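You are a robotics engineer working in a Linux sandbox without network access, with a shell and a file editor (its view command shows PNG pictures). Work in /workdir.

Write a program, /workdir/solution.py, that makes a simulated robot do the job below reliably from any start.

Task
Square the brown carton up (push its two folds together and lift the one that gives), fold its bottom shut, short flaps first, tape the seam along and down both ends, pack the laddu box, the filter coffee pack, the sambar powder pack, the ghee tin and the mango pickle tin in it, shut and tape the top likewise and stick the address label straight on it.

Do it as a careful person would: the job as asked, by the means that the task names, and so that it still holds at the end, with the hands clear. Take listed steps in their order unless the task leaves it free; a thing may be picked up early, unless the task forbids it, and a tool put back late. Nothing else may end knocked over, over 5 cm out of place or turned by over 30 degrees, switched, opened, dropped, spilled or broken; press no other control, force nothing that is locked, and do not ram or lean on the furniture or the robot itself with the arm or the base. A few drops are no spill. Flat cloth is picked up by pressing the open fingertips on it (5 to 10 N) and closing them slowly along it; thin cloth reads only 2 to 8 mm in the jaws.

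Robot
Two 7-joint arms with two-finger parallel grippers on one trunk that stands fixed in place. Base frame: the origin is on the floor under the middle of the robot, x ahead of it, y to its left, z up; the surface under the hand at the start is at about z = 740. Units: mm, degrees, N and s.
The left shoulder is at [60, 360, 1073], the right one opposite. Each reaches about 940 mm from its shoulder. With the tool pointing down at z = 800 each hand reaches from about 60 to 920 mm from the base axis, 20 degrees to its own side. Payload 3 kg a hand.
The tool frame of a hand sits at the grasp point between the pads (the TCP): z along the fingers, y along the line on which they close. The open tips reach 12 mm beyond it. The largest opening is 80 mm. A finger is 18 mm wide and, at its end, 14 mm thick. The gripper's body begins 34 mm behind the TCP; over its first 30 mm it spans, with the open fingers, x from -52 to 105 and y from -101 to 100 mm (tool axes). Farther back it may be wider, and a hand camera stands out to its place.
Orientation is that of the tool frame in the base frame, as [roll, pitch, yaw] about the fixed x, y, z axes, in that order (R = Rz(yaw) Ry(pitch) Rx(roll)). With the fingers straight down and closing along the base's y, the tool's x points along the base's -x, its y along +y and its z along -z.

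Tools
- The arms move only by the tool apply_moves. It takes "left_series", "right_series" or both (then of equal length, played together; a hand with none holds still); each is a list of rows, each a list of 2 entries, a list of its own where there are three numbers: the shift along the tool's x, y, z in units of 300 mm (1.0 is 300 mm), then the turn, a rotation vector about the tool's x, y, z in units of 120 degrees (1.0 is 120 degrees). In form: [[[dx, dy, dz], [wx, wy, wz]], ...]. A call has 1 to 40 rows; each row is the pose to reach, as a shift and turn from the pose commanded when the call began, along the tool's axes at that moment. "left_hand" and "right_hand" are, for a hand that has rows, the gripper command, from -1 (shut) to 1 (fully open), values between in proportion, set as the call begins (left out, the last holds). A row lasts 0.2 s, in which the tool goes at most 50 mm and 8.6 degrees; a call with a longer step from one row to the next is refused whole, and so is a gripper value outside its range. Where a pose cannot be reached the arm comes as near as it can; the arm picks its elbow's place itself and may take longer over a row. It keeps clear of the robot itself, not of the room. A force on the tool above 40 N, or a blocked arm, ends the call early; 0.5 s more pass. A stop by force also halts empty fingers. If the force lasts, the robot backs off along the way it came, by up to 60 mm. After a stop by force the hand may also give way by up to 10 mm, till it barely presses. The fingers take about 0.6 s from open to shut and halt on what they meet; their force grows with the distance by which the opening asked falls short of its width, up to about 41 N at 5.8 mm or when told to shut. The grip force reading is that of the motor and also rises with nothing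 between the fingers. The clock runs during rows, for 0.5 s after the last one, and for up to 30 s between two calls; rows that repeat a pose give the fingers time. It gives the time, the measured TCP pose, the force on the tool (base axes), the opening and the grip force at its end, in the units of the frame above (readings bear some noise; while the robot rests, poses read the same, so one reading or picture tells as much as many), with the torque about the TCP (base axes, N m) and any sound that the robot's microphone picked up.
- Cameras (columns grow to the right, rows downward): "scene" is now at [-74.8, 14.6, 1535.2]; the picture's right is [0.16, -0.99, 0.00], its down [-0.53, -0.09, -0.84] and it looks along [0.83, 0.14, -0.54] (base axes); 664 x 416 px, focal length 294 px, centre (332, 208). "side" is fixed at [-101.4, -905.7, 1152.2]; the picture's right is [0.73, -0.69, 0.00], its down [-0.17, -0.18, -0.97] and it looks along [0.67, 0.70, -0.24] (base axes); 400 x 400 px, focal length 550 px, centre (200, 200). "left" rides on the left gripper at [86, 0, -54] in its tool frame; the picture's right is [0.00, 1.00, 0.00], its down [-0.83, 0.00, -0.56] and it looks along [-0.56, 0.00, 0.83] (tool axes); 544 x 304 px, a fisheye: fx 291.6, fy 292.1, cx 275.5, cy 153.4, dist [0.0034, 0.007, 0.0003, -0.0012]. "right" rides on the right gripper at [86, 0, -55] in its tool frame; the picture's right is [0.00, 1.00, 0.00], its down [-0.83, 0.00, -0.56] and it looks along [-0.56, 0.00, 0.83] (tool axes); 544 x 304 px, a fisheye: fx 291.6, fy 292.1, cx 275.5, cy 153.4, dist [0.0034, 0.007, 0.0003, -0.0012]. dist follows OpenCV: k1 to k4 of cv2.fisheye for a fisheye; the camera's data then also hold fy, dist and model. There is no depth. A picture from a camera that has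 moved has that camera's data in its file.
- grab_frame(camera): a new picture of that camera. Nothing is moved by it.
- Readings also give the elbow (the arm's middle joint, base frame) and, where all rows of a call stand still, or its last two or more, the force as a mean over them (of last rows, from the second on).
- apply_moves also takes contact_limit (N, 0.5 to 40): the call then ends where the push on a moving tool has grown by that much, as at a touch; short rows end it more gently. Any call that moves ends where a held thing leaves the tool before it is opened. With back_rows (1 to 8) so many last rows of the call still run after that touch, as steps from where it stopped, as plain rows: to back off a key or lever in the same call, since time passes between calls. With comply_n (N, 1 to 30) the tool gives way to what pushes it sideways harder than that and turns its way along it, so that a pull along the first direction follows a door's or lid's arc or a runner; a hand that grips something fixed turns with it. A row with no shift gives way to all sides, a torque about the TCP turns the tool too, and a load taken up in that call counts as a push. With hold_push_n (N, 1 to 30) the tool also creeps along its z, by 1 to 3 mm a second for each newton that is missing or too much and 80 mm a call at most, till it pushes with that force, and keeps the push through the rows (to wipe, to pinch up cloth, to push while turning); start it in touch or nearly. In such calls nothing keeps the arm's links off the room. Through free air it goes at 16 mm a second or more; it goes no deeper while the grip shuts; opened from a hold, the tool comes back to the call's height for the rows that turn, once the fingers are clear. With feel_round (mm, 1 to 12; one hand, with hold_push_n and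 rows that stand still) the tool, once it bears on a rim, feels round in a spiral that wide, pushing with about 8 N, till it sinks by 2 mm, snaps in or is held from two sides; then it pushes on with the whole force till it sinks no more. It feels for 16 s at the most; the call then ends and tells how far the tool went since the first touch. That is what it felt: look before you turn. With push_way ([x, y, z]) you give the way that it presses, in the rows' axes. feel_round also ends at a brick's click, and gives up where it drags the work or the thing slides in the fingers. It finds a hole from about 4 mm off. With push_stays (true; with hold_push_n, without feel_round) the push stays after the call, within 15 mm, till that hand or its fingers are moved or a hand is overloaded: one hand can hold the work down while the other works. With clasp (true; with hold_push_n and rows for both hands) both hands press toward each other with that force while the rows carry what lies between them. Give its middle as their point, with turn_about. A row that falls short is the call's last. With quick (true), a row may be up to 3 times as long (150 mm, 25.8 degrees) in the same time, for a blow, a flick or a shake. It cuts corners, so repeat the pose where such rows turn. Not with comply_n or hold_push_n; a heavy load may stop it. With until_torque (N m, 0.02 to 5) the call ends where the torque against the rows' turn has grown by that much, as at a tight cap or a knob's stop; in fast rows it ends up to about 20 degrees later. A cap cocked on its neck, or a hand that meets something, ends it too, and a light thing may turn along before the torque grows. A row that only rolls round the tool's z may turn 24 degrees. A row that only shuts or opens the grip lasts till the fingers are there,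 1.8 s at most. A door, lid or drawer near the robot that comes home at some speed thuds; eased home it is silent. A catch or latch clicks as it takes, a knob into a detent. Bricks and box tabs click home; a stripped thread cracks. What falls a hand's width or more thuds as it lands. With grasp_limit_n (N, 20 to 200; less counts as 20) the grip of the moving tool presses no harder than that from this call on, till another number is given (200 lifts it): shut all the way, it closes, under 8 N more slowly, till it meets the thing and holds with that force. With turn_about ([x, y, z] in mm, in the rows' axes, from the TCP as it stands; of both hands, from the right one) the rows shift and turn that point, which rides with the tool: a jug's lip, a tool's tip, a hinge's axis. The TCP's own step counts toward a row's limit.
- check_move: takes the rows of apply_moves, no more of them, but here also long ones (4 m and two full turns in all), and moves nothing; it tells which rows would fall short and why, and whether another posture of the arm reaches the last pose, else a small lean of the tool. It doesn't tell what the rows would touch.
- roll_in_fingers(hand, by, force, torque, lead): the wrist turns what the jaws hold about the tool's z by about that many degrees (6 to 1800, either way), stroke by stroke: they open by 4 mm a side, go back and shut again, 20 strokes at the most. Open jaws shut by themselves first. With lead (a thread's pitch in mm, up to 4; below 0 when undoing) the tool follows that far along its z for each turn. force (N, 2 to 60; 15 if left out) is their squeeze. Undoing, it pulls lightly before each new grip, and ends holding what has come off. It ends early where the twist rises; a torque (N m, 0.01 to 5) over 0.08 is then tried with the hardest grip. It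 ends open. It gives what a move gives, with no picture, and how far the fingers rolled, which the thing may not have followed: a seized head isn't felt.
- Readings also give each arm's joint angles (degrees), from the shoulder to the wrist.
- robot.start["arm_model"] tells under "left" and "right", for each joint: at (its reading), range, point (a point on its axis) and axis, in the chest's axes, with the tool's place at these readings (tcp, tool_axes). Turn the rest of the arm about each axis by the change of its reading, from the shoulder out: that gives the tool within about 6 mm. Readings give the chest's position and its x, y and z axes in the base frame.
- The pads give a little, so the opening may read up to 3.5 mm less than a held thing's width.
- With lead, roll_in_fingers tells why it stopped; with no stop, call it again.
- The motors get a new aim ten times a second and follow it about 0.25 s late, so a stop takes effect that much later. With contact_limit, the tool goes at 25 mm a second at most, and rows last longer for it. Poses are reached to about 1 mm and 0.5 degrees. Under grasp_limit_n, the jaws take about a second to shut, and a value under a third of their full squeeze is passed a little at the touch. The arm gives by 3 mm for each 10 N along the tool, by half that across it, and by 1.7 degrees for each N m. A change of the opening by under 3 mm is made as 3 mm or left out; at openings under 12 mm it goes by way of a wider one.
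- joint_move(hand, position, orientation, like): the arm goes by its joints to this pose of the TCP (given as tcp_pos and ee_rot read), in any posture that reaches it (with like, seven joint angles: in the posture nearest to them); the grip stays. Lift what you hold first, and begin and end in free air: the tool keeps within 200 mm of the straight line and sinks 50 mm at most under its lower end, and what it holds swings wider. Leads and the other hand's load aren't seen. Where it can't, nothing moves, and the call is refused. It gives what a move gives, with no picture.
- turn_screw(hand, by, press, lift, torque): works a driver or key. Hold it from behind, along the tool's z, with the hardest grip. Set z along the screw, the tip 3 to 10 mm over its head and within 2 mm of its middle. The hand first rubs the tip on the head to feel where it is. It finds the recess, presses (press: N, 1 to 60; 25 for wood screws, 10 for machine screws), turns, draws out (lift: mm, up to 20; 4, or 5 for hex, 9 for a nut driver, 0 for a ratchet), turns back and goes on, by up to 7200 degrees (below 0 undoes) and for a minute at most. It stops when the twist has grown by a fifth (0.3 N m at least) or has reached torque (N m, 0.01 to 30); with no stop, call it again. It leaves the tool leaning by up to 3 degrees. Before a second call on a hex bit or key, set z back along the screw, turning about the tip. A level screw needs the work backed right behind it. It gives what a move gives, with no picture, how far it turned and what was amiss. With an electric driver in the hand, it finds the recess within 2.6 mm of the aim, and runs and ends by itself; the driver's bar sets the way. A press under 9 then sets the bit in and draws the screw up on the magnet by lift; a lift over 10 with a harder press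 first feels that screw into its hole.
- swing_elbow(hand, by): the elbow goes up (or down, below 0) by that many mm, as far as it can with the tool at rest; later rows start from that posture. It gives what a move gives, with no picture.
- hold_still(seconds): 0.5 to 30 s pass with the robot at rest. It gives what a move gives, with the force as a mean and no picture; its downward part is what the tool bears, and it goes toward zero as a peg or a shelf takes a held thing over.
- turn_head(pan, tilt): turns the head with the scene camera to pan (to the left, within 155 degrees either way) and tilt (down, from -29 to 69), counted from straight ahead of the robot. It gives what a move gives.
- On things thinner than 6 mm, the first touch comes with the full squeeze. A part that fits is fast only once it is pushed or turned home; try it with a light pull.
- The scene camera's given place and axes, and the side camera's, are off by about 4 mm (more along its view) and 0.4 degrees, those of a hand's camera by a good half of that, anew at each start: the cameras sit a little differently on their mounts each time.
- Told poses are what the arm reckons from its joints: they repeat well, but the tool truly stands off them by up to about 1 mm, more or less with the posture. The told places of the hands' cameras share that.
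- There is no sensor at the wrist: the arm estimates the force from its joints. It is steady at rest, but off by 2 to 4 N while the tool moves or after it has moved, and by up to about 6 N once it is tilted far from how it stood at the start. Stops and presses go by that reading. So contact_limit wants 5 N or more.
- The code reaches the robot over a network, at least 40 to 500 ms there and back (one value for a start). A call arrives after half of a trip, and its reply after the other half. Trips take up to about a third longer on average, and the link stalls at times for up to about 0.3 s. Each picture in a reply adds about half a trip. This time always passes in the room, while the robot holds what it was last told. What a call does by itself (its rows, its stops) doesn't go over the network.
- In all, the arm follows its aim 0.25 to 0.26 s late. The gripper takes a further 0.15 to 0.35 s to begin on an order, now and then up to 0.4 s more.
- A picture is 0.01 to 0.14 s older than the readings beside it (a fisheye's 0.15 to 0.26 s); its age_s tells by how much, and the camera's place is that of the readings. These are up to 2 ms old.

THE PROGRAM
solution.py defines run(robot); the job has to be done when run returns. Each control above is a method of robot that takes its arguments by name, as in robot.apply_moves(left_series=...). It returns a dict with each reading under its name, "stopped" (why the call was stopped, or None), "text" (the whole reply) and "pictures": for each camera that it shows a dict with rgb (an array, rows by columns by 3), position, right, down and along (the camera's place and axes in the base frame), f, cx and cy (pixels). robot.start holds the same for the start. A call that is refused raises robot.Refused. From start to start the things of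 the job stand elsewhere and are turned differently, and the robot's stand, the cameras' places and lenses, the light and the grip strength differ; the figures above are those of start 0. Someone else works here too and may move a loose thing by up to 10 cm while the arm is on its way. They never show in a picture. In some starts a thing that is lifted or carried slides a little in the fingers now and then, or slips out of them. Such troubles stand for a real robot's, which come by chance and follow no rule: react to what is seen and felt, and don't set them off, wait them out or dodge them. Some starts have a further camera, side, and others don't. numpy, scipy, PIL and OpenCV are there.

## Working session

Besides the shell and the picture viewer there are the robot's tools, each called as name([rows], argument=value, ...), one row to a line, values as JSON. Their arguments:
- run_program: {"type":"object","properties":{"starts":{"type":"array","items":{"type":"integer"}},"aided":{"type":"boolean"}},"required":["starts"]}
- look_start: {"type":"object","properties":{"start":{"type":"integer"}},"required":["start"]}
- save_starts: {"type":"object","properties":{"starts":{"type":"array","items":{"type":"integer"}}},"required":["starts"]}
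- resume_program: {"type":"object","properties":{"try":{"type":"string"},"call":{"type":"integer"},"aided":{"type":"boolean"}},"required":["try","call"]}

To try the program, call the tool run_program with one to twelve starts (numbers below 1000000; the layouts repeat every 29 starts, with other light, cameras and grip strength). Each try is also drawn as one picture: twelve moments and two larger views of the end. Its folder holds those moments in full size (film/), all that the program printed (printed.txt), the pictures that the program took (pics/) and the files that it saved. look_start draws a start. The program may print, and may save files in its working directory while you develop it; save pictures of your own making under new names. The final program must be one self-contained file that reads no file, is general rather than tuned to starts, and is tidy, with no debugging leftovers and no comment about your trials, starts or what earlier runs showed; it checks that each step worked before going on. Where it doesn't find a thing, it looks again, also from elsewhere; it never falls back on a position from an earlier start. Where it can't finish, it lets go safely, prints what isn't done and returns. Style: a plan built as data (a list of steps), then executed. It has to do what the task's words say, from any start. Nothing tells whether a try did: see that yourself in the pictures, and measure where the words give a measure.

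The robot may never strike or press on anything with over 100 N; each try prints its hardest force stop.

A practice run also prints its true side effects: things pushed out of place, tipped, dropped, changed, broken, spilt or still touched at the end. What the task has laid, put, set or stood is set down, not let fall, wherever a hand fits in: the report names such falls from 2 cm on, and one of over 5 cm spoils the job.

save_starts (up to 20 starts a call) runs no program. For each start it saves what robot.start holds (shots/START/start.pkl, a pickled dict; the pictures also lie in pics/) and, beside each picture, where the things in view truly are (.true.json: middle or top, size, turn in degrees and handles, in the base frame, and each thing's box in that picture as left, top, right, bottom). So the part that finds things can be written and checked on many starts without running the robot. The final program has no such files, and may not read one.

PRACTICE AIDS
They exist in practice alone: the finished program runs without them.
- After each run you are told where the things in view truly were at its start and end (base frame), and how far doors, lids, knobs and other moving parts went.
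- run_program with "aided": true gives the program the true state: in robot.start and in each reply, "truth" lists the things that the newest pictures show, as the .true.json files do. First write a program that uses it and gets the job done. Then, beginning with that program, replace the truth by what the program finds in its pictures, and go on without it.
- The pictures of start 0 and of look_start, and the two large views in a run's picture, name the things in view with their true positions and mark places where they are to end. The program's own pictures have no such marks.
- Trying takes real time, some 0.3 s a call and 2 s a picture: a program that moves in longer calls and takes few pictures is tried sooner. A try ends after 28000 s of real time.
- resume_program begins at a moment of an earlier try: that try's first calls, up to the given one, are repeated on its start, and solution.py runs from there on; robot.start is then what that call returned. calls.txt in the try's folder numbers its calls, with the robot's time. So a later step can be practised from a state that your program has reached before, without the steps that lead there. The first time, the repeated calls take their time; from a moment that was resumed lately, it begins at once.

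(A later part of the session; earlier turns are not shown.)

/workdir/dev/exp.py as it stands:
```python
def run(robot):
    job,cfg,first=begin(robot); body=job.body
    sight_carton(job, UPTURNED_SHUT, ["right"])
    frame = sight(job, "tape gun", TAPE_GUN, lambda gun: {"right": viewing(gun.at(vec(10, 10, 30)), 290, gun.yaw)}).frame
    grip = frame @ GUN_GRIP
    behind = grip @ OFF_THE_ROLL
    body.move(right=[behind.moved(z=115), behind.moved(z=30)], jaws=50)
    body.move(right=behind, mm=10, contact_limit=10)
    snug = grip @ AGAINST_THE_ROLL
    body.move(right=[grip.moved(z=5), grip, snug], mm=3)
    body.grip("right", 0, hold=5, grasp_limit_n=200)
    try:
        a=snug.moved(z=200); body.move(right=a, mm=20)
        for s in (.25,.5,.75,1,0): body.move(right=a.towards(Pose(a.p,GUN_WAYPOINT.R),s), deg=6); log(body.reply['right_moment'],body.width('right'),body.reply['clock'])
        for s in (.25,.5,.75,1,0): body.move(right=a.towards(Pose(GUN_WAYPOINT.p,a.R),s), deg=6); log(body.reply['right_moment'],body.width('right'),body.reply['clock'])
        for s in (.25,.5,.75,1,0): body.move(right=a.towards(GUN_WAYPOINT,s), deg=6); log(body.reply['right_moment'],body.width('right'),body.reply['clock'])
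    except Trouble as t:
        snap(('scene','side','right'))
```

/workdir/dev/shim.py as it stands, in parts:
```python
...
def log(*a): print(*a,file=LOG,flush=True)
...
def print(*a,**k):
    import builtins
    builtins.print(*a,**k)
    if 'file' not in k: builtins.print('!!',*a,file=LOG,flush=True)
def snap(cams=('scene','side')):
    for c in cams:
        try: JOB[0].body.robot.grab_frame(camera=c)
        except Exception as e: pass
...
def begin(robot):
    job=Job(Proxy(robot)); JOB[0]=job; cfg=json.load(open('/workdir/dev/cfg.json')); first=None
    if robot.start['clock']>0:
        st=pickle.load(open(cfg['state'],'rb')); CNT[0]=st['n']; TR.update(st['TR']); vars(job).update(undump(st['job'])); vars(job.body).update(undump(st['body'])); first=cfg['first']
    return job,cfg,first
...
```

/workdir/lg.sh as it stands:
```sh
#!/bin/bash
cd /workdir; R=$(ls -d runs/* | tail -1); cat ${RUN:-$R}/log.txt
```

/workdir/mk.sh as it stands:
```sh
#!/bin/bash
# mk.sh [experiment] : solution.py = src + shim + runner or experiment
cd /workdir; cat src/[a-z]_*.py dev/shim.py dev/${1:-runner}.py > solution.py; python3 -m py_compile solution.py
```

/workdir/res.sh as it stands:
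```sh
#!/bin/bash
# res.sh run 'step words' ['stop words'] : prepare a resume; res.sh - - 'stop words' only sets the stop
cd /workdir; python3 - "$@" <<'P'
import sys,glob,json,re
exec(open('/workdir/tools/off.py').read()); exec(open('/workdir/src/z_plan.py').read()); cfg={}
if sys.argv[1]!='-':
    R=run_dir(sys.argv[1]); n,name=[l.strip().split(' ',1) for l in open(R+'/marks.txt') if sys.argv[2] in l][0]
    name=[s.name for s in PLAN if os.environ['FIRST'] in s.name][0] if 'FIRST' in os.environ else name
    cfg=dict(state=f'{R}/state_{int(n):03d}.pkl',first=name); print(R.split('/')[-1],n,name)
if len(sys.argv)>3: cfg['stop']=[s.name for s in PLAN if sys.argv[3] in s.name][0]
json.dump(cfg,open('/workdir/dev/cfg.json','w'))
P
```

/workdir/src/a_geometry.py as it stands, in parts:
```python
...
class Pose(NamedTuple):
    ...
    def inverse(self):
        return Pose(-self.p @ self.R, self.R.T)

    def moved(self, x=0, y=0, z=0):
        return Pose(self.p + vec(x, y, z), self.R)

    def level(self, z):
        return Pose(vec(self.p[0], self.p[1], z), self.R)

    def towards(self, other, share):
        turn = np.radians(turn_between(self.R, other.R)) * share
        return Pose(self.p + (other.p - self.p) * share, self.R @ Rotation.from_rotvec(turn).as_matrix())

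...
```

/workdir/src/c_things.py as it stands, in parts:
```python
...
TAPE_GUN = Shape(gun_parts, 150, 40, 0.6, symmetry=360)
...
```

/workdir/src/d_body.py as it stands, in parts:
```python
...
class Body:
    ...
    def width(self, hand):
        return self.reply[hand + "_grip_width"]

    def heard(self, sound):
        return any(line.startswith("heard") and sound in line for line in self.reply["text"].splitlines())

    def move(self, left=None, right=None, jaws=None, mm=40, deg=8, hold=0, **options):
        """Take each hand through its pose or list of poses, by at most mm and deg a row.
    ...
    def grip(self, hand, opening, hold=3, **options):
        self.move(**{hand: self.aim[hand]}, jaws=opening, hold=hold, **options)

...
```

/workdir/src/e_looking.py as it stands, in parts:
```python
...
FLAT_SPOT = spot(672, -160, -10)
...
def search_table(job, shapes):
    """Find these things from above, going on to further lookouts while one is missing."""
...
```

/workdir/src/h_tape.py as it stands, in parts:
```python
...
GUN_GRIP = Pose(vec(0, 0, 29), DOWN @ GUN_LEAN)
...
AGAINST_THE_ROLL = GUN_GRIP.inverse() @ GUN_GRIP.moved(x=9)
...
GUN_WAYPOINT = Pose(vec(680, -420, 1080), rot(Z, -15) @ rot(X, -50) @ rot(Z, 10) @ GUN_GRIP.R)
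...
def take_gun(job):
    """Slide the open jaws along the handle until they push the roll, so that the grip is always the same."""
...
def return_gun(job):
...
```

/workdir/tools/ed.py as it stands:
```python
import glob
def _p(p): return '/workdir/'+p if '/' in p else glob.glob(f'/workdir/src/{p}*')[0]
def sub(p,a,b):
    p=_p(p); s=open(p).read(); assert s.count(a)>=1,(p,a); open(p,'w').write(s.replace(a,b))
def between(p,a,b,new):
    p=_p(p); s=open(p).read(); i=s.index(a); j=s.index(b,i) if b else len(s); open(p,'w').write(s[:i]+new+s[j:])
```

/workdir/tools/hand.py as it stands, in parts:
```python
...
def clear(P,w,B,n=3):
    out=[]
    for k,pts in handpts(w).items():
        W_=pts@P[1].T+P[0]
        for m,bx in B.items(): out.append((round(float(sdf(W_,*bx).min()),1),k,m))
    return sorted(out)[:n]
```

resume_program(try="079_start29", call=92, aided=true)

```text
start 29: the program ran to its end; ended at 227 s after 24 calls; force stops 0; side effects: parcel back bottom is still touched; parcel front bottom is still touched; parcel gun is still touched; picture: runs/082_start29/film.png
truly, at the start (base frame, mm): brown carton middle [691.0, -83.0, 742.0], turned -103.0 degrees; laddu box middle [623.0, 234.0, 757.0], turned 3.0 degrees; brown carton inside top [648.0, -74.0, 818.0], turned -103.0 degrees; filter coffee pack middle [640.0, 134.0, 758.0], turned -11.0 degrees; sambar powder pack middle [863.0, 215.0, 755.0], turned 23.0 degrees; ghee tin middle [741.0, 135.0, 760.0], turned -68.0 degrees; mango pickle tin middle [884.0, 97.0, 760.0], turned -103.0 degrees; address label middle [912.0, -229.0, 815.0], turned -107.0 degrees; brown carton back wall middle [659.0, -230.0, 751.0], turned to 178.0 degrees (shut 90.0, open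 0.0); brown carton back bottom flap middle [572.0, -210.0, 751.0], turned to 0.0 degrees (shut 90.0, open 0.0); brown carton right bottom flap middle [568.0, -245.0, 744.0], turned to -0.0 degrees (shut 90.0, open 0.0); brown carton back top flap middle [745.0, -249.0, 751.0], turned to 0.0 degrees (shut 90.0, open 0.0); brown carton front bottom flap middle [605.0, -64.0, 742.0], turned to 0.0 degrees (shut 90.0, open 0.0); brown carton front top flap middle [778.0, -103.0, 742.0], turned to 0.0 degrees (shut 90.0, open 0.0); brown carton left wall middle [699.0, -49.0, 748.0], turned to 2.0 degrees (shut 90.0, open 0.0); brown carton left bottom flap middle [616.0, -31.0, 748.0], turned to 0.0 degrees (shut 90.0, open 0.0)
truly, at the end (base frame, mm): brown carton middle [581.0, -187.0, 866.0], turned -93.0 degrees; laddu box middle [623.0, 234.0, 757.0], turned 3.0 degrees; brown carton inside top [658.0, -192.0, 911.0], turned -93.0 degrees; filter coffee pack middle [640.0, 134.0, 758.0], turned -11.0 degrees; sambar powder pack middle [863.0, 215.0, 755.0], turned 23.0 degrees; ghee tin middle [741.0, 135.0, 760.0], turned -68.0 degrees; mango pickle tin middle [775.0, 226.0, 760.0], turned -96.0 degrees; address label middle [912.0, -229.0, 815.0], turned -107.0 degrees; brown carton left bottom flap middle [662.0, -118.0, 913.0], turned to 89.8 degrees (shut 90.0, open 0.0); red tape gun middle [785.0, -515.0, 969.0], turned 12.0 degrees; brown carton back bottom flap middle [696.0, -194.0, 917.0], turned to 90.0 degrees (shut 90.0, open 0.0); brown carton front bottom flap middle [619.0, -190.0, 917.0], turned to 90.1 degrees (shut 90.0, open 0.0); brown carton left wall middle [665.0, -80.0, 866.0], turned to 90.2 degrees (shut 90.0, open 0.0); brown carton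 back wall middle [734.0, -196.0, 866.0], turned to 89.8 degrees (shut 90.0, open 0.0); brown carton right bottom flap middle [653.0, -265.0, 913.0], turned to 89.8 degrees (shut 90.0, open 0.0); brown carton left top flap middle [665.0, -80.0, 781.0], turned to -0.0 degrees (shut 90.0, open 0.0)
truly, parts that move: brown carton back wall turns from 90 (shut) to 0 (open) degrees: 178 at the start, 89.8 to 178 on the way, 89.8 at the end; brown carton back bottom flap turns from 90 (shut) to 0 (open) degrees: 0 at the start, 0 to 90 on the way, 90 at the end; brown carton right bottom flap turns from 90 (shut) to 0 (open) degrees: -0 at the start, -0 to 89.8 on the way, 89.8 at the end; brown carton back top flap turns from 90 (shut) to 0 (open) degrees: 0 at the start, -0.3 to 0 on the way, -0.2 at the end; brown carton front bottom flap turns from 90 (shut) to 0 (open) degrees: 0 at the start, 0 to 90.1 on the way, 90.1 at the end; brown carton front top flap turns from 90 (shut) to 0 (open) degrees: 0 at the start, 0 to 7.4 on the way, 7.4 at the end; brown carton left wall turns from 90 (shut) to 0 (open) degrees: 2 at the start, 2 to 90.2 on the way, 90.2 at the end; brown carton left bottom flap turns from 90 (shut) to 0 (open) degrees: 0 at the start, 0 to 89.8 on the way, 89.8 at the end
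```

```bash
cd /workdir && ./lg.sh | cut -c1-200 | tail -n +9
```

```text
#101 (lF[5,2,20]) R[760,-538,969] F[1,0,-4] | C[581,-187,866]-3  red[785,-515,968]12 
#102 (lF[5,2,20]) R[759,-538,970] | C[581,-187,866]-3  red[786,-517,964]8t12 
[-0.19, 0.19, 0.0] 22.1 207.4
#103 (lF[5,2,20]) R[760,-539,970] | C[581,-187,866]-3  red[787,-522,959]3t25 
[0.19, 0.2, 0.18] 22.1 208.6
#104 (lF[5,1,20]) R[759,-538,969] | C[581,-187,866]-3  red[788,-526,955]-2t37 
[0.22, 0.33, 0.11] 22.1 209.8
#105 (lF[5,2,20]) R[759,-539,969] | C[581,-187,866]-3  red[788,-531,952]-8t50 
[0.24, 0.27, -0.01] 22.1 211.2
#106 (lF[4,3,20]) R[760,-539,969] F[0,0,-4] | C[581,-187,866]-3  red[785,-515,969]12 
[-0.15, 0.3, 0.0] 22.1 213.8
#107 (lF[4,3,20]) R[739,-509,997] F[0,0,-4] | C[581,-187,866]-3  red[764,-485,996]12 
[-0.02, 0.18, -0.07] 22.1 215.0
#108 (lF[4,2,19]) R[719,-479,1024] F[-1,1,-5] | C[581,-187,866]-3  red[744,-456,1024]12 
[-0.12, 0.01, -0.02] 22.1 216.0
#109 (lF[4,2,20]) R[700,-450,1052] F[1,1,-4] | C[581,-187,866]-3  red[725,-427,1051]12 
[-0.26, 0.32, -0.09] 22.1 217.0
#110 (lF[3,2,20]) R[680,-420,1080] F[1,0,-4] | C[581,-187,866]-3  red[706,-397,1079]12 
[-0.03, 0.28, -0.02] 22.1 218.0
#111 (lF[3,3,19]) R[759,-538,969] F[1,1,-4] | C[581,-187,866]-3  red[784,-515,968]12 
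[-0.24, 0.38, -0.26] 22.1 219.6
#112 (lF[3,3,20]) R[739,-509,997] | C[581,-187,866]-3  red[766,-488,991]8t12 
[0.04, 0.2, 0.11] 22.1 221.0
#113 (lF[3,2,19]) R[719,-480,1025] | C[581,-187,866]-3  red[747,-462,1014]3t25 
[0.04, 0.31, -0.03] 22.1 222.3
#114 (lF[3,2,19]) R[700,-450,1052] | C[581,-187,866]-3  red[729,-438,1038]-3t37 
[0.18, 0.36, 0.17] 22.1 223.6
#115 (lF[3,2,19]) R[680,-421,1081] | C[581,-187,866]-3  red[709,-414,1063]-8t50 
[0.33, 0.31, -0.09] 22.1 224.8
#116 (lF[2,3,20]) R[760,-538,970] F[-1,1,-4] | C[581,-187,866]-3  red[785,-515,969]12t1 
[-0.27, -0.02, -0.02] 22.1 227.2
```

```bash
cd /workdir && python3 - <<'E'
exec(open('/workdir/tools/ed.py').read())
between('dev/exp.py',"        a=snug","    except Trouble","""        a=snug.moved(z=200); body.move(right=a, mm=20)
        for s in (.7,0): body.move(right=a.towards(Pose(a.p,GUN_WAYPOINT.R),s), deg=6)
        body.move(right=a.towards(GUN_WAYPOINT,.66), deg=6)
        body.grip('right',60,hold=8); snap(('scene',))
""")
E
./mk.sh exp
```

```text
(no output)
```

resume_program(try="079_start29", call=92, aided=true)

```text
start 29: the program ran to its end; ended at 217 s after 14 calls; force stops 0; side effects: parcel back bottom is still touched; parcel front bottom is still touched; picture: runs/083_start29/film.png
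truly, at the start (base frame, mm): brown carton middle [691.0, -83.0, 742.0], turned -103.0 degrees; laddu box middle [623.0, 234.0, 757.0], turned 3.0 degrees; brown carton inside top [648.0, -74.0, 818.0], turned -103.0 degrees; filter coffee pack middle [640.0, 134.0, 758.0], turned -11.0 degrees; sambar powder pack middle [863.0, 215.0, 755.0], turned 23.0 degrees; ghee tin middle [741.0, 135.0, 760.0], turned -68.0 degrees; mango pickle tin middle [884.0, 97.0, 760.0], turned -103.0 degrees; address label middle [912.0, -229.0, 815.0], turned -107.0 degrees; brown carton back wall middle [659.0, -230.0, 751.0], turned to 178.0 degrees (shut 90.0, open 0.0); brown carton back bottom flap middle [572.0, -210.0, 751.0], turned to 0.0 degrees (shut 90.0, open 0.0); brown carton right bottom flap middle [568.0, -245.0, 744.0], turned to -0.0 degrees (shut 90.0, open 0.0); brown carton back top flap middle [745.0, -249.0, 751.0], turned to 0.0 degrees (shut 90.0, open 0.0); brown carton front bottom flap middle [605.0, -64.0, 742.0], turned to 0.0 degrees (shut 90.0, open 0.0); brown carton front top flap middle [778.0, -103.0, 742.0], turned to 0.0 degrees (shut 90.0, open 0.0); brown carton left wall middle [699.0, -49.0, 748.0], turned to 2.0 degrees (shut 90.0, open 0.0); brown carton left bottom flap middle [616.0, -31.0, 748.0], turned to 0.0 degrees (shut 90.0, open 0.0)
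truly, at the end (base frame, mm): brown carton middle [581.0, -187.0, 866.0], turned -94.0 degrees; laddu box middle [623.0, 234.0, 757.0], turned 3.0 degrees; brown carton inside top [657.0, -192.0, 911.0], turned -94.0 degrees; filter coffee pack middle [640.0, 134.0, 758.0], turned -11.0 degrees; sambar powder pack middle [863.0, 215.0, 755.0], turned 23.0 degrees; ghee tin middle [741.0, 135.0, 760.0], turned -68.0 degrees; mango pickle tin middle [775.0, 226.0, 760.0], turned -96.0 degrees; address label middle [912.0, -229.0, 815.0], turned -107.0 degrees; brown carton left bottom flap middle [662.0, -118.0, 913.0], turned to 89.7 degrees (shut 90.0, open 0.0); brown carton back bottom flap middle [696.0, -193.0, 917.0], turned to 90.0 degrees (shut 90.0, open 0.0); brown carton front bottom flap middle [619.0, -190.0, 917.0], turned to 90.0 degrees (shut 90.0, open 0.0); brown carton left wall middle [664.0, -80.0, 866.0], turned to 90.3 degrees (shut 90.0, open 0.0); brown carton back wall middle [734.0, -196.0, 866.0], turned to 89.7 degrees (shut 90.0, open 0.0); brown carton right bottom flap middle [653.0, -265.0, 913.0], turned to 89.7 degrees (shut 90.0, open 0.0); brown carton left top flap middle [665.0, -80.0, 781.0], turned to -0.0 degrees (shut 90.0, open 0.0); brown carton back top flap middle [735.0, -196.0, 778.0], turned to -0.3 degrees (shut 90.0, open 0.0)
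truly, parts that move: brown carton back wall turns from 90 (shut) to 0 (open) degrees: 178 at the start, 89.7 to 178 on the way, 89.7 at the end; brown carton back bottom flap turns from 90 (shut) to 0 (open) degrees: 0 at the start, 0 to 90 on the way, 90 at the end; brown carton right bottom flap turns from 90 (shut) to 0 (open) degrees: -0 at the start, -0 to 89.7 on the way, 89.7 at the end; brown carton back top flap turns from 90 (shut) to 0 (open) degrees: 0 at the start, -0.3 to 0 on the way, -0.3 at the end; brown carton front bottom flap turns from 90 (shut) to 0 (open) degrees: 0 at the start, 0 to 90 on the way, 90 at the end; brown carton front top flap turns from 90 (shut) to 0 (open) degrees: 0 at the start, 0 to 7.4 on the way, 7.4 at the end; brown carton left wall turns from 90 (shut) to 0 (open) degrees: 2 at the start, 2 to 90.3 on the way, 90.3 at the end; brown carton left bottom flap turns from 90 (shut) to 0 (open) degrees: 0 at the start, 0 to 89.7 on the way, 89.7 at the end
```

```bash
cd /workdir && ./lg.sh | cut -c1-200 | tail -n +9
```

```text
#101 (lF[4,3,19]) R[760,-539,969] | C[581,-187,866]-3  red[785,-515,969]12 
#102 (lF[4,2,20]) R[760,-538,970] | C[581,-187,866]-3  red[788,-524,956]-1t35 
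#103 (lF[3,4,20]) R[760,-538,969] F[0,1,-4] | C[581,-187,866]-3  red[786,-515,969]12 
#104 (lF[4,2,20]) R[707,-460,1042] F[1,0,-4] | C[581,-187,866]-3  red[735,-446,1030]-1t33 
#105 (lF[4,3,19]) R[708,-460,1042] w60.1 | C[581,-187,866]-4   heard: thud
```

```bash
cd /workdir && python3 - <<'E'
exec(open('/workdir/tools/ed.py').read())
between('dev/exp.py',"        a=snug","    except Trouble","""        for z in (50,100,150,200): body.move(right=snug.moved(z=z), mm=20)
        a=body.aim['right']
        for s in (.33,.66,1): body.move(right=a.towards(GUN_WAYPOINT,s), deg=6); log(body.reply['right_moment'],body.width('right'),body.reply['clock'])
        snap(('right',))
""")
sub('dev/exp.py',"snug = grip @ AGAINST_THE_ROLL","snug = grip @ GUN_GRIP.inverse() @ GUN_GRIP.moved(x=-3)")
E
./mk.sh exp
```

```text
(no output)
```

resume_program(try="079_start29", call=92, aided=true)

```text
start 29: the program ran to its end; ended at 212 s after 16 calls; force stops 0; side effects: parcel back bottom is still touched; parcel front bottom is still touched; parcel gun is still touched; picture: runs/084_start29/film.png
truly, at the start (base frame, mm): brown carton middle [691.0, -83.0, 742.0], turned -103.0 degrees; laddu box middle [623.0, 234.0, 757.0], turned 3.0 degrees; brown carton inside top [648.0, -74.0, 818.0], turned -103.0 degrees; filter coffee pack middle [640.0, 134.0, 758.0], turned -11.0 degrees; sambar powder pack middle [863.0, 215.0, 755.0], turned 23.0 degrees; ghee tin middle [741.0, 135.0, 760.0], turned -68.0 degrees; mango pickle tin middle [884.0, 97.0, 760.0], turned -103.0 degrees; address label middle [912.0, -229.0, 815.0], turned -107.0 degrees; brown carton back wall middle [659.0, -230.0, 751.0], turned to 178.0 degrees (shut 90.0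, open 0.0); brown carton back bottom flap middle [572.0, -210.0, 751.0], turned to 0.0 degrees (shut 90.0, open 0.0); brown carton right bottom flap middle [568.0, -245.0, 744.0], turned to -0.0 degrees (shut 90.0, open 0.0); brown carton back top flap middle [745.0, -249.0, 751.0], turned to 0.0 degrees (shut 90.0, open 0.0); brown carton front bottom flap middle [605.0, -64.0, 742.0], turned to 0.0 degrees (shut 90.0, open 0.0); brown carton front top flap middle [778.0, -103.0, 742.0], turned to 0.0 degrees (shut 90.0, open 0.0); brown carton left wall middle [699.0, -49.0, 748.0], turned to 2.0 degrees (shut 90.0, open 0.0); brown carton left bottom flap middle [616.0, -31.0, 748.0], turned to 0.0 degrees (shut 90.0, open 0.0)
truly, at the end (base frame, mm): brown carton middle [581.0, -187.0, 866.0], turned -93.0 degrees; laddu box middle [623.0, 234.0, 757.0], turned 3.0 degrees; brown carton inside top [658.0, -192.0, 911.0], turned -93.0 degrees; filter coffee pack middle [640.0, 134.0, 758.0], turned -11.0 degrees; sambar powder pack middle [863.0, 215.0, 755.0], turned 23.0 degrees; ghee tin middle [741.0, 135.0, 760.0], turned -68.0 degrees; mango pickle tin middle [775.0, 226.0, 760.0], turned -96.0 degrees; address label middle [912.0, -229.0, 815.0], turned -107.0 degrees; brown carton left bottom flap middle [662.0, -118.0, 913.0], turned to 89.7 degrees (shut 90.0, open 0.0); red tape gun middle [713.0, -413.0, 1062.0], turned -8.0 degrees; brown carton back bottom flap middle [696.0, -194.0, 917.0], turned to 89.9 degrees (shut 90.0, open 0.0); brown carton front bottom flap middle [619.0, -190.0, 917.0], turned to 90.0 degrees (shut 90.0, open 0.0); brown carton left wall middle [665.0, -80.0, 866.0], turned to 90.2 degrees (shut 90.0, open 0.0); brown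 carton back wall middle [735.0, -196.0, 866.0], turned to 89.8 degrees (shut 90.0, open 0.0); brown carton right bottom flap middle [653.0, -265.0, 913.0], turned to 89.7 degrees (shut 90.0, open 0.0); brown carton left top flap middle [665.0, -80.0, 781.0], turned to -0.0 degrees (shut 90.0, open 0.0)
truly, parts that move: brown carton back wall turns from 90 (shut) to 0 (open) degrees: 178 at the start, 89.8 to 178 on the way, 89.8 at the end; brown carton back bottom flap turns from 90 (shut) to 0 (open) degrees: 0 at the start, 0 to 89.9 on the way, 89.9 at the end; brown carton right bottom flap turns from 90 (shut) to 0 (open) degrees: -0 at the start, -0 to 89.7 on the way, 89.7 at the end; brown carton back top flap turns from 90 (shut) to 0 (open) degrees: 0 at the start, -0.3 to 0 on the way, -0.2 at the end; brown carton front bottom flap turns from 90 (shut) to 0 (open) degrees: 0 at the start, 0 to 90 on the way, 90 at the end; brown carton front top flap turns from 90 (shut) to 0 (open) degrees: 0 at the start, 0 to 7.4 on the way, 7.4 at the end; brown carton left wall turns from 90 (shut) to 0 (open) degrees: 2 at the start, 2 to 90.2 on the way, 90.2 at the end; brown carton left bottom flap turns from 90 (shut) to 0 (open) degrees: 0 at the start, 0 to 89.7 on the way, 89.7 at the end
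```

```bash
cd /workdir && ./lg.sh | cut -c1-200 | tail -n +8
```

```text
#100 (lF[4,3,20]) R[748,-540,770] w22.1 g44 | C[581,-187,866]-3  
#101 (lF[5,3,20]) R[747,-541,819] | C[581,-187,866]-3  red[777,-516,818]12 
#102 (lF[6,2,19]) R[748,-541,870] | C[581,-187,866]-3  red[778,-517,869]12 
#103 (lF[6,2,19]) R[748,-541,919] | C[581,-187,866]-3  red[777,-517,918]12 
#104 (lF[5,2,19]) R[747,-541,969] F[0,0,-5] | C[581,-187,866]-3  red[777,-516,968]12 
#105 (lF[5,2,20]) R[725,-501,1006] F[0,-1,-4] | C[581,-187,866]-3  red[757,-481,998]6t16 
[-0.03, 0.19, 0.02] 22.1 209.5
#106 (lF[4,3,20]) R[703,-461,1042] | C[581,-187,866]-3  red[736,-447,1028]-1t33 
[0.18, 0.28, -0.06] 22.1 210.9
#107 (lF[5,1,19]) R[680,-420,1080] | C[581,-187,866]-3  red[713,-414,1062]-8t50 
[0.24, 0.32, 0.18] 22.1 212.1
```

```bash
cd /workdir && cat > dev/exp.py <<'E'
def run(robot):
    job,cfg,first=begin(robot); body=job.body
    search_table(job, {"tape gun": TAPE_GUN})
    for k in range(10):
        log('=== cycle',k,body.reply['clock'])
        try:
            take_gun(job); job.places['carton']=FLAT_SPOT; return_gun(job)
        except Trouble as t:
            print(t); snap(('scene',)); job.holding.clear()
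            if body.heard('thud') or isinstance(t,Lost): return
            body.move(right=body.aim['right'].level(1000))
E
./mk.sh exp; ./res.sh -
```

```text
(no output)
```

run_program(starts=[29,32,34,35,60], aided=true)

```text
start 29: the program ran to its end; ended at 51 s after 29 calls; force stops 0; side effects: none; picture: runs/085_start29/film.png
truly, at the start (base frame, mm): brown carton middle [691.0, -83.0, 742.0], turned -103.0 degrees; laddu box middle [623.0, 234.0, 757.0], turned 3.0 degrees; brown carton inside top [648.0, -74.0, 818.0], turned -103.0 degrees; filter coffee pack middle [640.0, 134.0, 758.0], turned -11.0 degrees; sambar powder pack middle [863.0, 215.0, 755.0], turned 23.0 degrees; ghee tin middle [741.0, 135.0, 760.0], turned -68.0 degrees; mango pickle tin middle [884.0, 97.0, 760.0], turned -103.0 degrees; address label middle [912.0, -229.0, 815.0], turned -107.0 degrees; brown carton back wall middle [659.0, -230.0, 751.0], turned to 178.0 degrees (shut 90.0, open 0.0); brown carton back bottom flap middle [572.0, -210.0, 751.0], turned to 0.0 degrees (shut 90.0, open 0.0); brown carton right bottom flap middle [568.0, -245.0, 744.0], turned to -0.0 degrees (shut 90.0, open 0.0); brown carton back top flap middle [745.0, -249.0, 751.0], turned to 0.0 degrees (shut 90.0, open 0.0); brown carton front bottom flap middle [605.0, -64.0, 742.0], turned to 0.0 degrees (shut 90.0, open 0.0); brown carton front top flap middle [778.0, -103.0, 742.0], turned to 0.0 degrees (shut 90.0, open 0.0); brown carton left wall middle [699.0, -49.0, 748.0], turned to 2.0 degrees (shut 90.0, open 0.0); brown carton left bottom flap middle [616.0, -31.0, 748.0], turned to 0.0 degrees (shut 90.0, open 0.0)
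truly, at the end (base frame, mm): brown carton middle [691.0, -83.0, 742.0], turned -103.0 degrees; laddu box middle [623.0, 234.0, 757.0], turned 3.0 degrees; brown carton inside top [648.0, -74.0, 818.0], turned -103.0 degrees; filter coffee pack middle [640.0, 134.0, 758.0], turned -11.0 degrees; sambar powder pack middle [863.0, 215.0, 755.0], turned 23.0 degrees; ghee tin middle [741.0, 135.0, 760.0], turned -68.0 degrees; mango pickle tin middle [884.0, 97.0, 760.0], turned -103.0 degrees; address label middle [912.0, -229.0, 815.0], turned -107.0 degrees; red tape gun middle [727.0, -590.0, 769.0], turned 47.0 degrees; brown carton right top flap middle [734.0, -283.0, 744.0], turned to -0.0 degrees (shut 90.0, open 0.0); brown carton back top flap middle [745.0, -249.0, 751.0], turned to 0.0 degrees (shut 90.0, open 0.0); brown carton right wall middle [651.0, -264.0, 744.0], turned to 2.0 degrees (shut 90.0, open 0.0); brown carton back wall middle [659.0, -230.0, 751.0], turned to 178.0 degrees (shut 90.0, open 0.0); brown carton right bottom flap middle [568.0, -245.0, 744.0], turned to -0.0 degrees (shut 90.0, open 0.0); label feeder middle [937.0, -237.0, 777.0], turned -107.0 degrees; brown carton back bottom flap middle [572.0, -210.0, 751.0], turned to 0.0 degrees (shut 90.0, open 0.0)
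truly, parts that move: brown carton back wall turns from 90 (shut) to 0 (open) degrees: 178 at the start, 178 to 178 on the way, 178 at the end; brown carton back bottom flap turns from 90 (shut) to 0 (open) degrees: 0 at the start, 0 to 0 on the way, 0 at the end; brown carton right bottom flap turns from 90 (shut) to 0 (open) degrees: -0 at the start, -0 to -0 on the way, -0 at the end; brown carton back top flap turns from 90 (shut) to 0 (open) degrees: 0 at the start, 0 to 0 on the way, 0 at the end; brown carton front bottom flap turns from 90 (shut) to 0 (open) degrees: 0 at the start, 0 to 0 on the way, 0 at the end; brown carton front top flap turns from 90 (shut) to 0 (open) degrees: 0 at the start, 0 to 0 on the way, 0 at the end; brown carton left wall turns from 90 (shut) to 0 (open) degrees: 2 at the start, 2 to 2 on the way, 2 at the end; brown carton left bottom flap turns from 90 (shut) to 0 (open) degrees: 0 at the start, 0 to 0 on the way, 0 at the end
the arm stopped: stopped in row 8 (right hand): the held thing left the tool; the commanded pose is now the measured one

start 32: the program ran to its end; ended at 302 s after 135 calls; force stops 0; side effects: none; picture: runs/085_start32/film.png
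truly, at the start (base frame, mm): brown carton middle [735.0, -113.0, 742.0], turned -123.0 degrees; laddu box middle [655.0, 303.0, 757.0], turned 23.0 degrees; brown carton inside top [698.0, -88.0, 818.0], turned -123.0 degrees; filter coffee pack middle [652.0, 180.0, 758.0], turned -22.0 degrees; sambar powder pack middle [797.0, 273.0, 755.0], turned -3.0 degrees; ghee tin middle [795.0, 98.0, 760.0], turned -91.0 degrees; mango pickle tin middle [866.0, 195.0, 760.0], turned -87.0 degrees; address label middle [897.0, -261.0, 815.0], turned -88.0 degrees; brown carton right bottom flap middle [563.0, -221.0, 744.0], turned to -0.0 degrees (shut 90.0, open 0.0); brown carton back bottom flap middle [579.0, -190.0, 751.0], turned to 0.0 degrees (shut 90.0, open 0.0); brown carton back wall middle [653.0, -238.0, 751.0], turned to 178.0 degrees (shut 90.0, open 0.0); brown carton back top flap middle [727.0, -287.0, 751.0], turned to 0.0 degrees (shut 90.0, open 0.0); brown carton front bottom flap middle [661.0, -64.0, 742.0], turned to 0.0 degrees (shut 90.0, open 0.0); brown carton left bottom flap middle [683.0, -37.0, 748.0], turned to 0.0 degrees (shut 90.0, open 0.0); brown carton left wall middle [754.0, -83.0, 748.0], turned to 2.0 degrees (shut 90.0, open 0.0); brown carton front top flap middle [809.0, -161.0, 742.0], turned to 0.0 degrees (shut 90.0, open 0.0)
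truly, at the end (base frame, mm): brown carton middle [735.0, -113.0, 742.0], turned -123.0 degrees; laddu box middle [655.0, 303.0, 757.0], turned 23.0 degrees; brown carton inside top [698.0, -88.0, 818.0], turned -123.0 degrees; filter coffee pack middle [652.0, 180.0, 758.0], turned -22.0 degrees; sambar powder pack middle [797.0, 273.0, 755.0], turned -3.0 degrees; ghee tin middle [795.0, 98.0, 760.0], turned -91.0 degrees; mango pickle tin middle [866.0, 195.0, 760.0], turned -87.0 degrees; address label middle [897.0, -261.0, 815.0], turned -88.0 degrees; red tape gun middle [696.0, -474.0, 769.0], turned 2.0 degrees; brown carton right top flap middle [705.0, -314.0, 744.0], turned to -0.0 degrees (shut 90.0, open 0.0); brown carton back top flap middle [727.0, -287.0, 751.0], turned to 0.0 degrees (shut 90.0, open 0.0); brown carton right wall middle [634.0, -268.0, 744.0], turned to 2.0 degrees (shut 90.0, open 0.0); brown carton back wall middle [653.0, -238.0, 751.0], turned to 178.0 degrees (shut 90.0, open 0.0); brown carton right bottom flap middle [563.0, -221.0, 744.0], turned to -0.0 degrees (shut 90.0, open 0.0); brown carton back bottom flap middle [579.0, -190.0, 751.0], turned to 0.0 degrees (shut 90.0, open 0.0); label feeder middle [923.0, -260.0, 777.0], turned -88.0 degrees
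truly, parts that move: brown carton right bottom flap turns from 90 (shut) to 0 (open) degrees: -0 at the start, -0 to -0 on the way, -0 at the end; brown carton back bottom flap turns from 90 (shut) to 0 (open) degrees: 0 at the start, 0 to 0 on the way, 0 at the end; brown carton back wall turns from 90 (shut) to 0 (open) degrees: 178 at the start, 178 to 178 on the way, 178 at the end; brown carton back top flap turns from 90 (shut) to 0 (open) degrees: 0 at the start, 0 to 0 on the way, 0 at the end; brown carton front bottom flap turns from 90 (shut) to 0 (open) degrees: 0 at the start, 0 to 0 on the way, 0 at the end; brown carton left bottom flap turns from 90 (shut) to 0 (open) degrees: 0 at the start, 0 to 0 on the way, 0 at the end; brown carton left wall turns from 90 (shut) to 0 (open) degrees: 2 at the start, 2 to 2 on the way, 2 at the end; brown carton front top flap turns from 90 (shut) to 0 (open) degrees: 0 at the start, 0 to 0 on the way, 0 at the end

start 34: the program ran to its end; ended at 323 s after 135 calls; force stops 0; side effects: none; picture: runs/085_start34/film.png
truly, at the start (base frame, mm): brown carton middle [678.0, -94.0, 742.0], turned -96.0 degrees; laddu box middle [629.0, 221.0, 757.0], turned -1.0 degrees; brown carton inside top [634.0, -90.0, 818.0], turned -96.0 degrees; filter coffee pack middle [651.0, 107.0, 758.0], turned 5.0 degrees; sambar powder pack middle [868.0, 180.0, 755.0], turned 28.0 degrees; ghee tin middle [756.0, 130.0, 760.0], turned -103.0 degrees; mango pickle tin middle [889.0, 64.0, 760.0], turned -63.0 degrees; address label middle [914.0, -191.0, 815.0], turned -107.0 degrees; brown carton back bottom flap middle [574.0, -234.0, 751.0], turned to 0.0 degrees (shut 90.0, open 0.0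); brown carton right bottom flap middle [575.0, -270.0, 744.0], turned to -0.0 degrees (shut 90.0, open 0.0); brown carton back wall middle [663.0, -243.0, 751.0], turned to 178.0 degrees (shut 90.0, open 0.0); brown carton front bottom flap middle [590.0, -85.0, 742.0], turned to 0.0 degrees (shut 90.0, open 0.0); brown carton back top flap middle [751.0, -252.0, 751.0], turned to 0.0 degrees (shut 90.0, open 0.0); brown carton left bottom flap middle [597.0, -51.0, 748.0], turned to 0.0 degrees (shut 90.0, open 0.0); brown carton left wall middle [681.0, -59.0, 748.0], turned to 2.0 degrees (shut 90.0, open 0.0); brown carton front top flap middle [766.0, -103.0, 742.0], turned to 0.0 degrees (shut 90.0, open 0.0)
truly, at the end (base frame, mm): brown carton middle [678.0, -94.0, 742.0], turned -96.0 degrees; laddu box middle [629.0, 221.0, 757.0], turned -1.0 degrees; brown carton inside top [634.0, -90.0, 818.0], turned -96.0 degrees; filter coffee pack middle [651.0, 107.0, 758.0], turned 5.0 degrees; sambar powder pack middle [868.0, 180.0, 755.0], turned 28.0 degrees; ghee tin middle [756.0, 130.0, 760.0], turned -103.0 degrees; mango pickle tin middle [889.0, 64.0, 760.0], turned -63.0 degrees; address label middle [914.0, -191.0, 815.0], turned -107.0 degrees; red tape gun middle [718.0, -480.0, 769.0], turned -7.0 degrees; brown carton right wall middle [659.0, -278.0, 744.0], turned to 2.0 degrees (shut 90.0, open 0.0); brown carton right top flap middle [744.0, -287.0, 744.0], turned to -0.0 degrees (shut 90.0, open 0.0); brown carton back wall middle [663.0, -243.0, 751.0], turned to 178.0 degrees (shut 90.0, open 0.0); brown carton right bottom flap middle [575.0, -270.0, 744.0], turned to -0.0 degrees (shut 90.0, open 0.0); brown carton back top flap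 middle [751.0, -252.0, 751.0], turned to 0.0 degrees (shut 90.0, open 0.0); brown carton back bottom flap middle [574.0, -234.0, 751.0], turned to 0.0 degrees (shut 90.0, open 0.0); brown carton left bottom flap middle [597.0, -51.0, 748.0], turned to 0.0 degrees (shut 90.0, open 0.0)
truly, parts that move: brown carton back bottom flap turns from 90 (shut) to 0 (open) degrees: 0 at the start, 0 to 0 on the way, 0 at the end; brown carton right bottom flap turns from 90 (shut) to 0 (open) degrees: -0 at the start, -0 to -0 on the way, -0 at the end; brown carton back wall turns from 90 (shut) to 0 (open) degrees: 178 at the start, 178 to 178 on the way, 178 at the end; brown carton front bottom flap turns from 90 (shut) to 0 (open) degrees: 0 at the start, 0 to 0 on the way, 0 at the end; brown carton back top flap turns from 90 (shut) to 0 (open) degrees: 0 at the start, 0 to 0 on the way, 0 at the end; brown carton left bottom flap turns from 90 (shut) to 0 (open) degrees: 0 at the start, 0 to 0 on the way, 0 at the end; brown carton left wall turns from 90 (shut) to 0 (open) degrees: 2 at the start, 2 to 2 on the way, 2 at the end; brown carton front top flap turns from 90 (shut) to 0 (open) degrees: 0 at the start, 0 to 0 on the way, 0 at the end

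start 35: the program ran to its end; ended at 308 s after 135 calls; force stops 0; side effects: none; picture: runs/085_start35/film.png
truly, at the start (base frame, mm): laddu box middle [612.0, 271.0, 757.0], turned 4.0 degrees; brown carton inside top [656.0, -46.0, 818.0], turned -105.0 degrees; filter coffee pack middle [630.0, 131.0, 758.0], turned 6.0 degrees; sambar powder pack middle [757.0, 293.0, 755.0], turned -29.0 degrees; ghee tin middle [782.0, 161.0, 760.0], turned -59.0 degrees; mango pickle tin middle [879.0, 143.0, 760.0], turned -126.0 degrees; address label middle [959.0, -299.0, 815.0], turned -104.0 degrees; brown carton back wall middle [659.0, -203.0, 751.0], turned to 178.0 degrees (shut 90.0, open 0.0); brown carton right bottom flap middle [568.0, -214.0, 744.0], turned to -0.0 degrees (shut 90.0, open 0.0); brown carton back bottom flap middle [574.0, -179.0, 751.0], turned to 0.0 degrees (shut 90.0, open 0.0); brown carton back top flap middle [745.0, -226.0, 751.0], turned to 0.0 degrees (shut 90.0, open 0.0); brown carton front bottom flap middle [613.0, -34.0, 742.0], turned to 0.0 degrees (shut 90.0, open 0.0); brown carton front top flap middle [785.0, -82.0, 742.0], turned to 0.0 degrees (shut 90.0, open 0.0); brown carton left wall middle [708.0, -24.0, 748.0], turned to 2.0 degrees (shut 90.0, open 0.0); brown carton left bottom flap middle [627.0, -2.0, 748.0], turned to 0.0 degrees (shut 90.0, open 0.0); brown carton left top flap middle [790.0, -47.0, 748.0], turned to 0.0 degrees (shut 90.0, open 0.0)
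truly, at the end (base frame, mm): laddu box middle [612.0, 271.0, 757.0], turned 4.0 degrees; brown carton inside top [656.0, -46.0, 818.0], turned -105.0 degrees; filter coffee pack middle [630.0, 131.0, 758.0], turned 6.0 degrees; sambar powder pack middle [757.0, 293.0, 755.0], turned -29.0 degrees; ghee tin middle [782.0, 161.0, 760.0], turned -59.0 degrees; mango pickle tin middle [879.0, 143.0, 760.0], turned -126.0 degrees; address label middle [959.0, -299.0, 815.0], turned -104.0 degrees; red tape gun middle [689.0, -533.0, 769.0], turned 13.0 degrees; brown carton right top flap middle [732.0, -259.0, 744.0], turned to -0.0 degrees (shut 90.0, open 0.0); brown carton left bottom flap middle [627.0, -2.0, 748.0], turned to 0.0 degrees (shut 90.0, open 0.0); brown carton right wall middle [650.0, -237.0, 744.0], turned to 2.0 degrees (shut 90.0, open 0.0); brown carton front bottom flap middle [613.0, -34.0, 742.0], turned to 0.0 degrees (shut 90.0, open 0.0); brown carton back top flap middle [745.0, -226.0, 751.0], turned to 0.0 degrees (shut 90.0, open 0.0); brown carton left wall middle [708.0, -24.0, 748.0], turned to 2.0 degrees (shut 90.0, open 0.0); brown carton back wall middle [659.0, -203.0, 751.0], turned to 178.0 degrees (shut 90.0, open 0.0)
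truly, parts that move: brown carton back wall turns from 90 (shut) to 0 (open) degrees: 178 at the start, 178 to 178 on the way, 178 at the end; brown carton right bottom flap turns from 90 (shut) to 0 (open) degrees: -0 at the start, -0 to -0 on the way, -0 at the end; brown carton back bottom flap turns from 90 (shut) to 0 (open) degrees: 0 at the start, 0 to 0 on the way, 0 at the end; brown carton back top flap turns from 90 (shut) to 0 (open) degrees: 0 at the start, 0 to 0 on the way, 0 at the end; brown carton front bottom flap turns from 90 (shut) to 0 (open) degrees: 0 at the start, 0 to 0 on the way, 0 at the end; brown carton front top flap turns from 90 (shut) to 0 (open) degrees: 0 at the start, 0 to 0 on the way, 0 at the end; brown carton left wall turns from 90 (shut) to 0 (open) degrees: 2 at the start, 2 to 2 on the way, 2 at the end; brown carton left bottom flap turns from 90 (shut) to 0 (open) degrees: 0 at the start, 0 to 0 on the way, 0 at the end

start 60: the program ran to its end; ended at 264 s after 132 calls; force stops 0; side effects: none; picture: runs/085_start60/film.png
truly, at the start (base frame, mm): brown carton middle [678.0, -86.0, 742.0], turned -83.0 degrees; laddu box middle [645.0, 296.0, 757.0], turned 11.0 degrees; brown carton inside top [634.0, -91.0, 818.0], turned -83.0 degrees; filter coffee pack middle [660.0, 121.0, 758.0], turned -2.0 degrees; sambar powder pack middle [839.0, 240.0, 755.0], turned -23.0 degrees; ghee tin middle [753.0, 148.0, 760.0], turned -94.0 degrees; mango pickle tin middle [843.0, 135.0, 760.0], turned -89.0 degrees; address label middle [901.0, -281.0, 815.0], turned -118.0 degrees; brown carton back bottom flap middle [608.0, -245.0, 751.0], turned to 0.0 degrees (shut 90.0, open 0.0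); brown carton back wall middle [696.0, -234.0, 751.0], turned to 178.0 degrees (shut 90.0, open 0.0); brown carton back top flap middle [784.0, -224.0, 751.0], turned to 0.0 degrees (shut 90.0, open 0.0); brown carton front bottom flap middle [590.0, -96.0, 742.0], turned to 0.0 degrees (shut 90.0, open 0.0); brown carton left bottom flap middle [590.0, -61.0, 748.0], turned to 0.0 degrees (shut 90.0, open 0.0); brown carton left wall middle [674.0, -51.0, 748.0], turned to 2.0 degrees (shut 90.0, open 0.0); red tape gun middle [780.0, -494.0, 769.0], turned -5.0 degrees; brown carton front top flap middle [766.0, -75.0, 742.0], turned to 0.0 degrees (shut 90.0, open 0.0)
truly, at the end (base frame, mm): brown carton middle [678.0, -86.0, 742.0], turned -83.0 degrees; laddu box middle [645.0, 296.0, 757.0], turned 11.0 degrees; brown carton inside top [634.0, -91.0, 818.0], turned -83.0 degrees; filter coffee pack middle [660.0, 121.0, 758.0], turned -2.0 degrees; sambar powder pack middle [839.0, 240.0, 755.0], turned -23.0 degrees; ghee tin middle [753.0, 148.0, 760.0], turned -94.0 degrees; mango pickle tin middle [843.0, 135.0, 760.0], turned -89.0 degrees; address label middle [901.0, -281.0, 815.0], turned -118.0 degrees; red tape gun middle [761.0, -496.0, 769.0], turned 2.0 degrees; brown carton right wall middle [700.0, -270.0, 744.0], turned to 2.0 degrees (shut 90.0, open 0.0); brown carton right bottom flap middle [616.0, -279.0, 744.0], turned to -0.0 degrees (shut 90.0, open 0.0); brown carton right top flap middle [784.0, -259.0, 744.0], turned to -0.0 degrees (shut 90.0, open 0.0); label feeder middle [924.0, -293.0, 777.0], turned -118.0 degrees; brown carton back wall middle [696.0, -234.0, 751.0], turned to 178.0 degrees (shut 90.0, open 0.0); brown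 carton back bottom flap middle [608.0, -245.0, 751.0], turned to 0.0 degrees (shut 90.0, open 0.0); brown carton back top flap middle [784.0, -224.0, 751.0], turned to 0.0 degrees (shut 90.0, open 0.0)
truly, parts that move: brown carton back bottom flap turns from 90 (shut) to 0 (open) degrees: 0 at the start, 0 to 0 on the way, 0 at the end; brown carton back wall turns from 90 (shut) to 0 (open) degrees: 178 at the start, 178 to 178 on the way, 178 at the end; brown carton back top flap turns from 90 (shut) to 0 (open) degrees: 0 at the start, 0 to 0 on the way, 0 at the end; brown carton front bottom flap turns from 90 (shut) to 0 (open) degrees: 0 at the start, 0 to 0 on the way, 0 at the end; brown carton left bottom flap turns from 90 (shut) to 0 (open) degrees: 0 at the start, 0 to 0 on the way, 0 at the end; brown carton left wall turns from 90 (shut) to 0 (open) degrees: 2 at the start, 2 to 2 on the way, 2 at the end; brown carton front top flap turns from 90 (shut) to 0 (open) degrees: 0 at the start, 0 to 0 on the way, 0 at the end; brown carton right wall turns from 90 (shut) to 0 (open) degrees: 2 at the start, 2 to 2 on the way, 2 at the end
the arm stopped: stopped in row 5 (right hand): the held thing left the tool; the commanded pose is now the measured one
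```

```bash
cd /workdir && for r in runs/085_*; do echo $r $(grep -c cycle $r/log.txt); grep -E "cycle|left the tool|!!" $r/log.txt | grep -B1 -E "^#|!!" | cut -c1-150; done
```

```text
runs/085_start29 2
=== cycle 1 32.9
#28 R[729,-503,1006] e[-23,40,212]/17 q[0,20,-11,109,-11,34,-12] | C[691,-83,742]-13  red[727,-590,769]47 stopped in row 8 (right hand): the held thin
!! the arm stopped: stopped in row 8 (right hand): the held thing left the tool; the commanded pose is now the measured one
runs/085_start32 10
runs/085_start34 10
runs/085_start35 10
runs/085_start60 10
=== cycle 2 59.0
#39 R[749,-508,855] e[-1,0,-114]/0 q[-11,37,-1,105,9,20,-15] | C[678,-86,742]7  red[782,-501,769]1 stopped in row 5 (right hand): the held thing left 
!! the arm stopped: stopped in row 5 (right hand): the held thing left the tool; the commanded pose is now the measured one
```

```bash
cd /workdir && python3 - <<'E'
import re,glob,numpy as np
for R in sorted(glob.glob('runs/085_*')):
    print(R); out=''
    for l in open(R+'/log.txt'):
        if l.startswith('==='): print(out); out=''
        m=re.search(r'R\[(\S+?)\].*red\[(\S+?)\](\S+)',l)
        if m:
            a,b=[np.array(eval(m.group(i))) for i in (1,2)]
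            if a[2]>800: out+=f' {b-a}{m.group(3)}'
    print(out)
E
sed -n '/cycle 1/,$p' runs/085_start29/log.txt | cut -c1-160
```

```text
runs/085_start29

 [25 24  0]12 [ 29   7 -18]-8t50
 [26 24  0]12 [ 30   8 -18]-8t50 [  -2  -87 -237]47
runs/085_start32

 [29 19 -1]3 [ 29   7 -17]-8t50
 [30 18  0]2 [ 29   7 -18]-8t50
 [29 19  0]3 [ 29   7 -17]-8t50
 [29 19  0]3 [ 29   7 -17]-8t50
 [30 19  0]3 [ 29   6 -17]-8t50
 [30 19  0]3 [ 30   8 -17]-8t50
 [29 19  0]3 [ 30   7 -17]-8t50
 [29 19 -1]3 [ 29   7 -17]-9t50
 [29 19  0]3 [ 29   8 -17]-8t50
 [29 18 -1]2 [ 29   6 -17]-9t50
runs/085_start34

 [33 14  0]-7 [ 30   7 -17]-8t50
 [32 14 -1]-7 [ 29   7 -17]-8t50
 [32 14 -1]-7 [ 30   6 -18]-9t50
 [32 14  0]-7 [ 30   7 -18]-8t50
 [32 13 -1]-6 [ 29   7 -17]-8t50
 [32 14  0]-6 [ 29   7 -17]-8t50
 [32 14 -1]-6 [ 30   8 -17]-8t50
 [32 14 -1]-6 [ 29   7 -18]-9t50
 [32 14 -1]-6 [ 30   7 -18]-8t50
 [32 14 -1]-6 [ 30   7 -18]-9t50
runs/085_start35

 [26 22  0]11 [ 30   6 -17]-8t50
 [26 22  0]12 [ 29   6 -17]-8t50
 [26 23 -1]12 [ 30   5 -17]-8t50
 [25 23 -1]12 [ 30   6 -17]-8t50
 [24 23 -1]13 [ 29   7 -17]-8t50
 [25 23 -1]12 [ 29   6 -17]-8t50
 [25 23 -1]13 [ 29   7 -17]-8t50
 [25 23  0]13 [ 29   7 -17]-8t50
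 [26 23 -1]13 [ 30   6 -17]-8t50
 [26 24 -1]13 [ 30   6 -17]-8t50
runs/085_start60

 [32 15  0]-5 [ 30   7 -17]-8t50
 [32 15  0]-5 [ 30   7 -18]-8t50
 [ 33   7 -86]1
 [30 18  0]1 [ 30   7 -17]-9t50
 [30 18  0]1 [ 29   7 -16]-8t50
 [29 18 -1]1 [ 29   6 -17]-8t50
 [30 19  0]1 [ 29   7 -17]-8t50
 [30 18  0]1 [ 29   7 -17]-8t50
 [29 18  0]2 [ 30   7 -17]-8t50
 [29 19  0]2 [ 29   7 -17]-8t50
=== cycle 1 32.9
#19 R[723,-537,973] | C[691,-83,742]-13  
   see TAPE_GUN [752,-543] 12.4  m0.88 s1.00  
#21 R[740,-545,805] w50.0 | C[691,-83,742]-13  
#22 R[740,-546,774] | C[691,-83,742]-13  
#23 R[761,-541,770] | C[691,-83,742]-13  red[786,-516,769]12 
#24 R[760,-541,769] w22.1 g44 | C[691,-83,742]-13  
   handle 0.48107272
#26 R[760,-541,969] F[0,2,-4] | C[691,-83,742]-13  red[786,-517,969]12 
#27 R[680,-421,1081] | C[691,-83,742]-13  red[710,-413,1063]-8t50 
#28 R[729,-503,1006] e[-23,40,212]/17 q[0,20,-11,109,-11,34,-12] | C[691,-83,742]-13  red[727,-590,769]47 stopped in row 8 (right hand): the held thing left the
!! the arm stopped: stopped in row 8 (right hand): the held thing left the tool; the commanded pose is now the measured one
```

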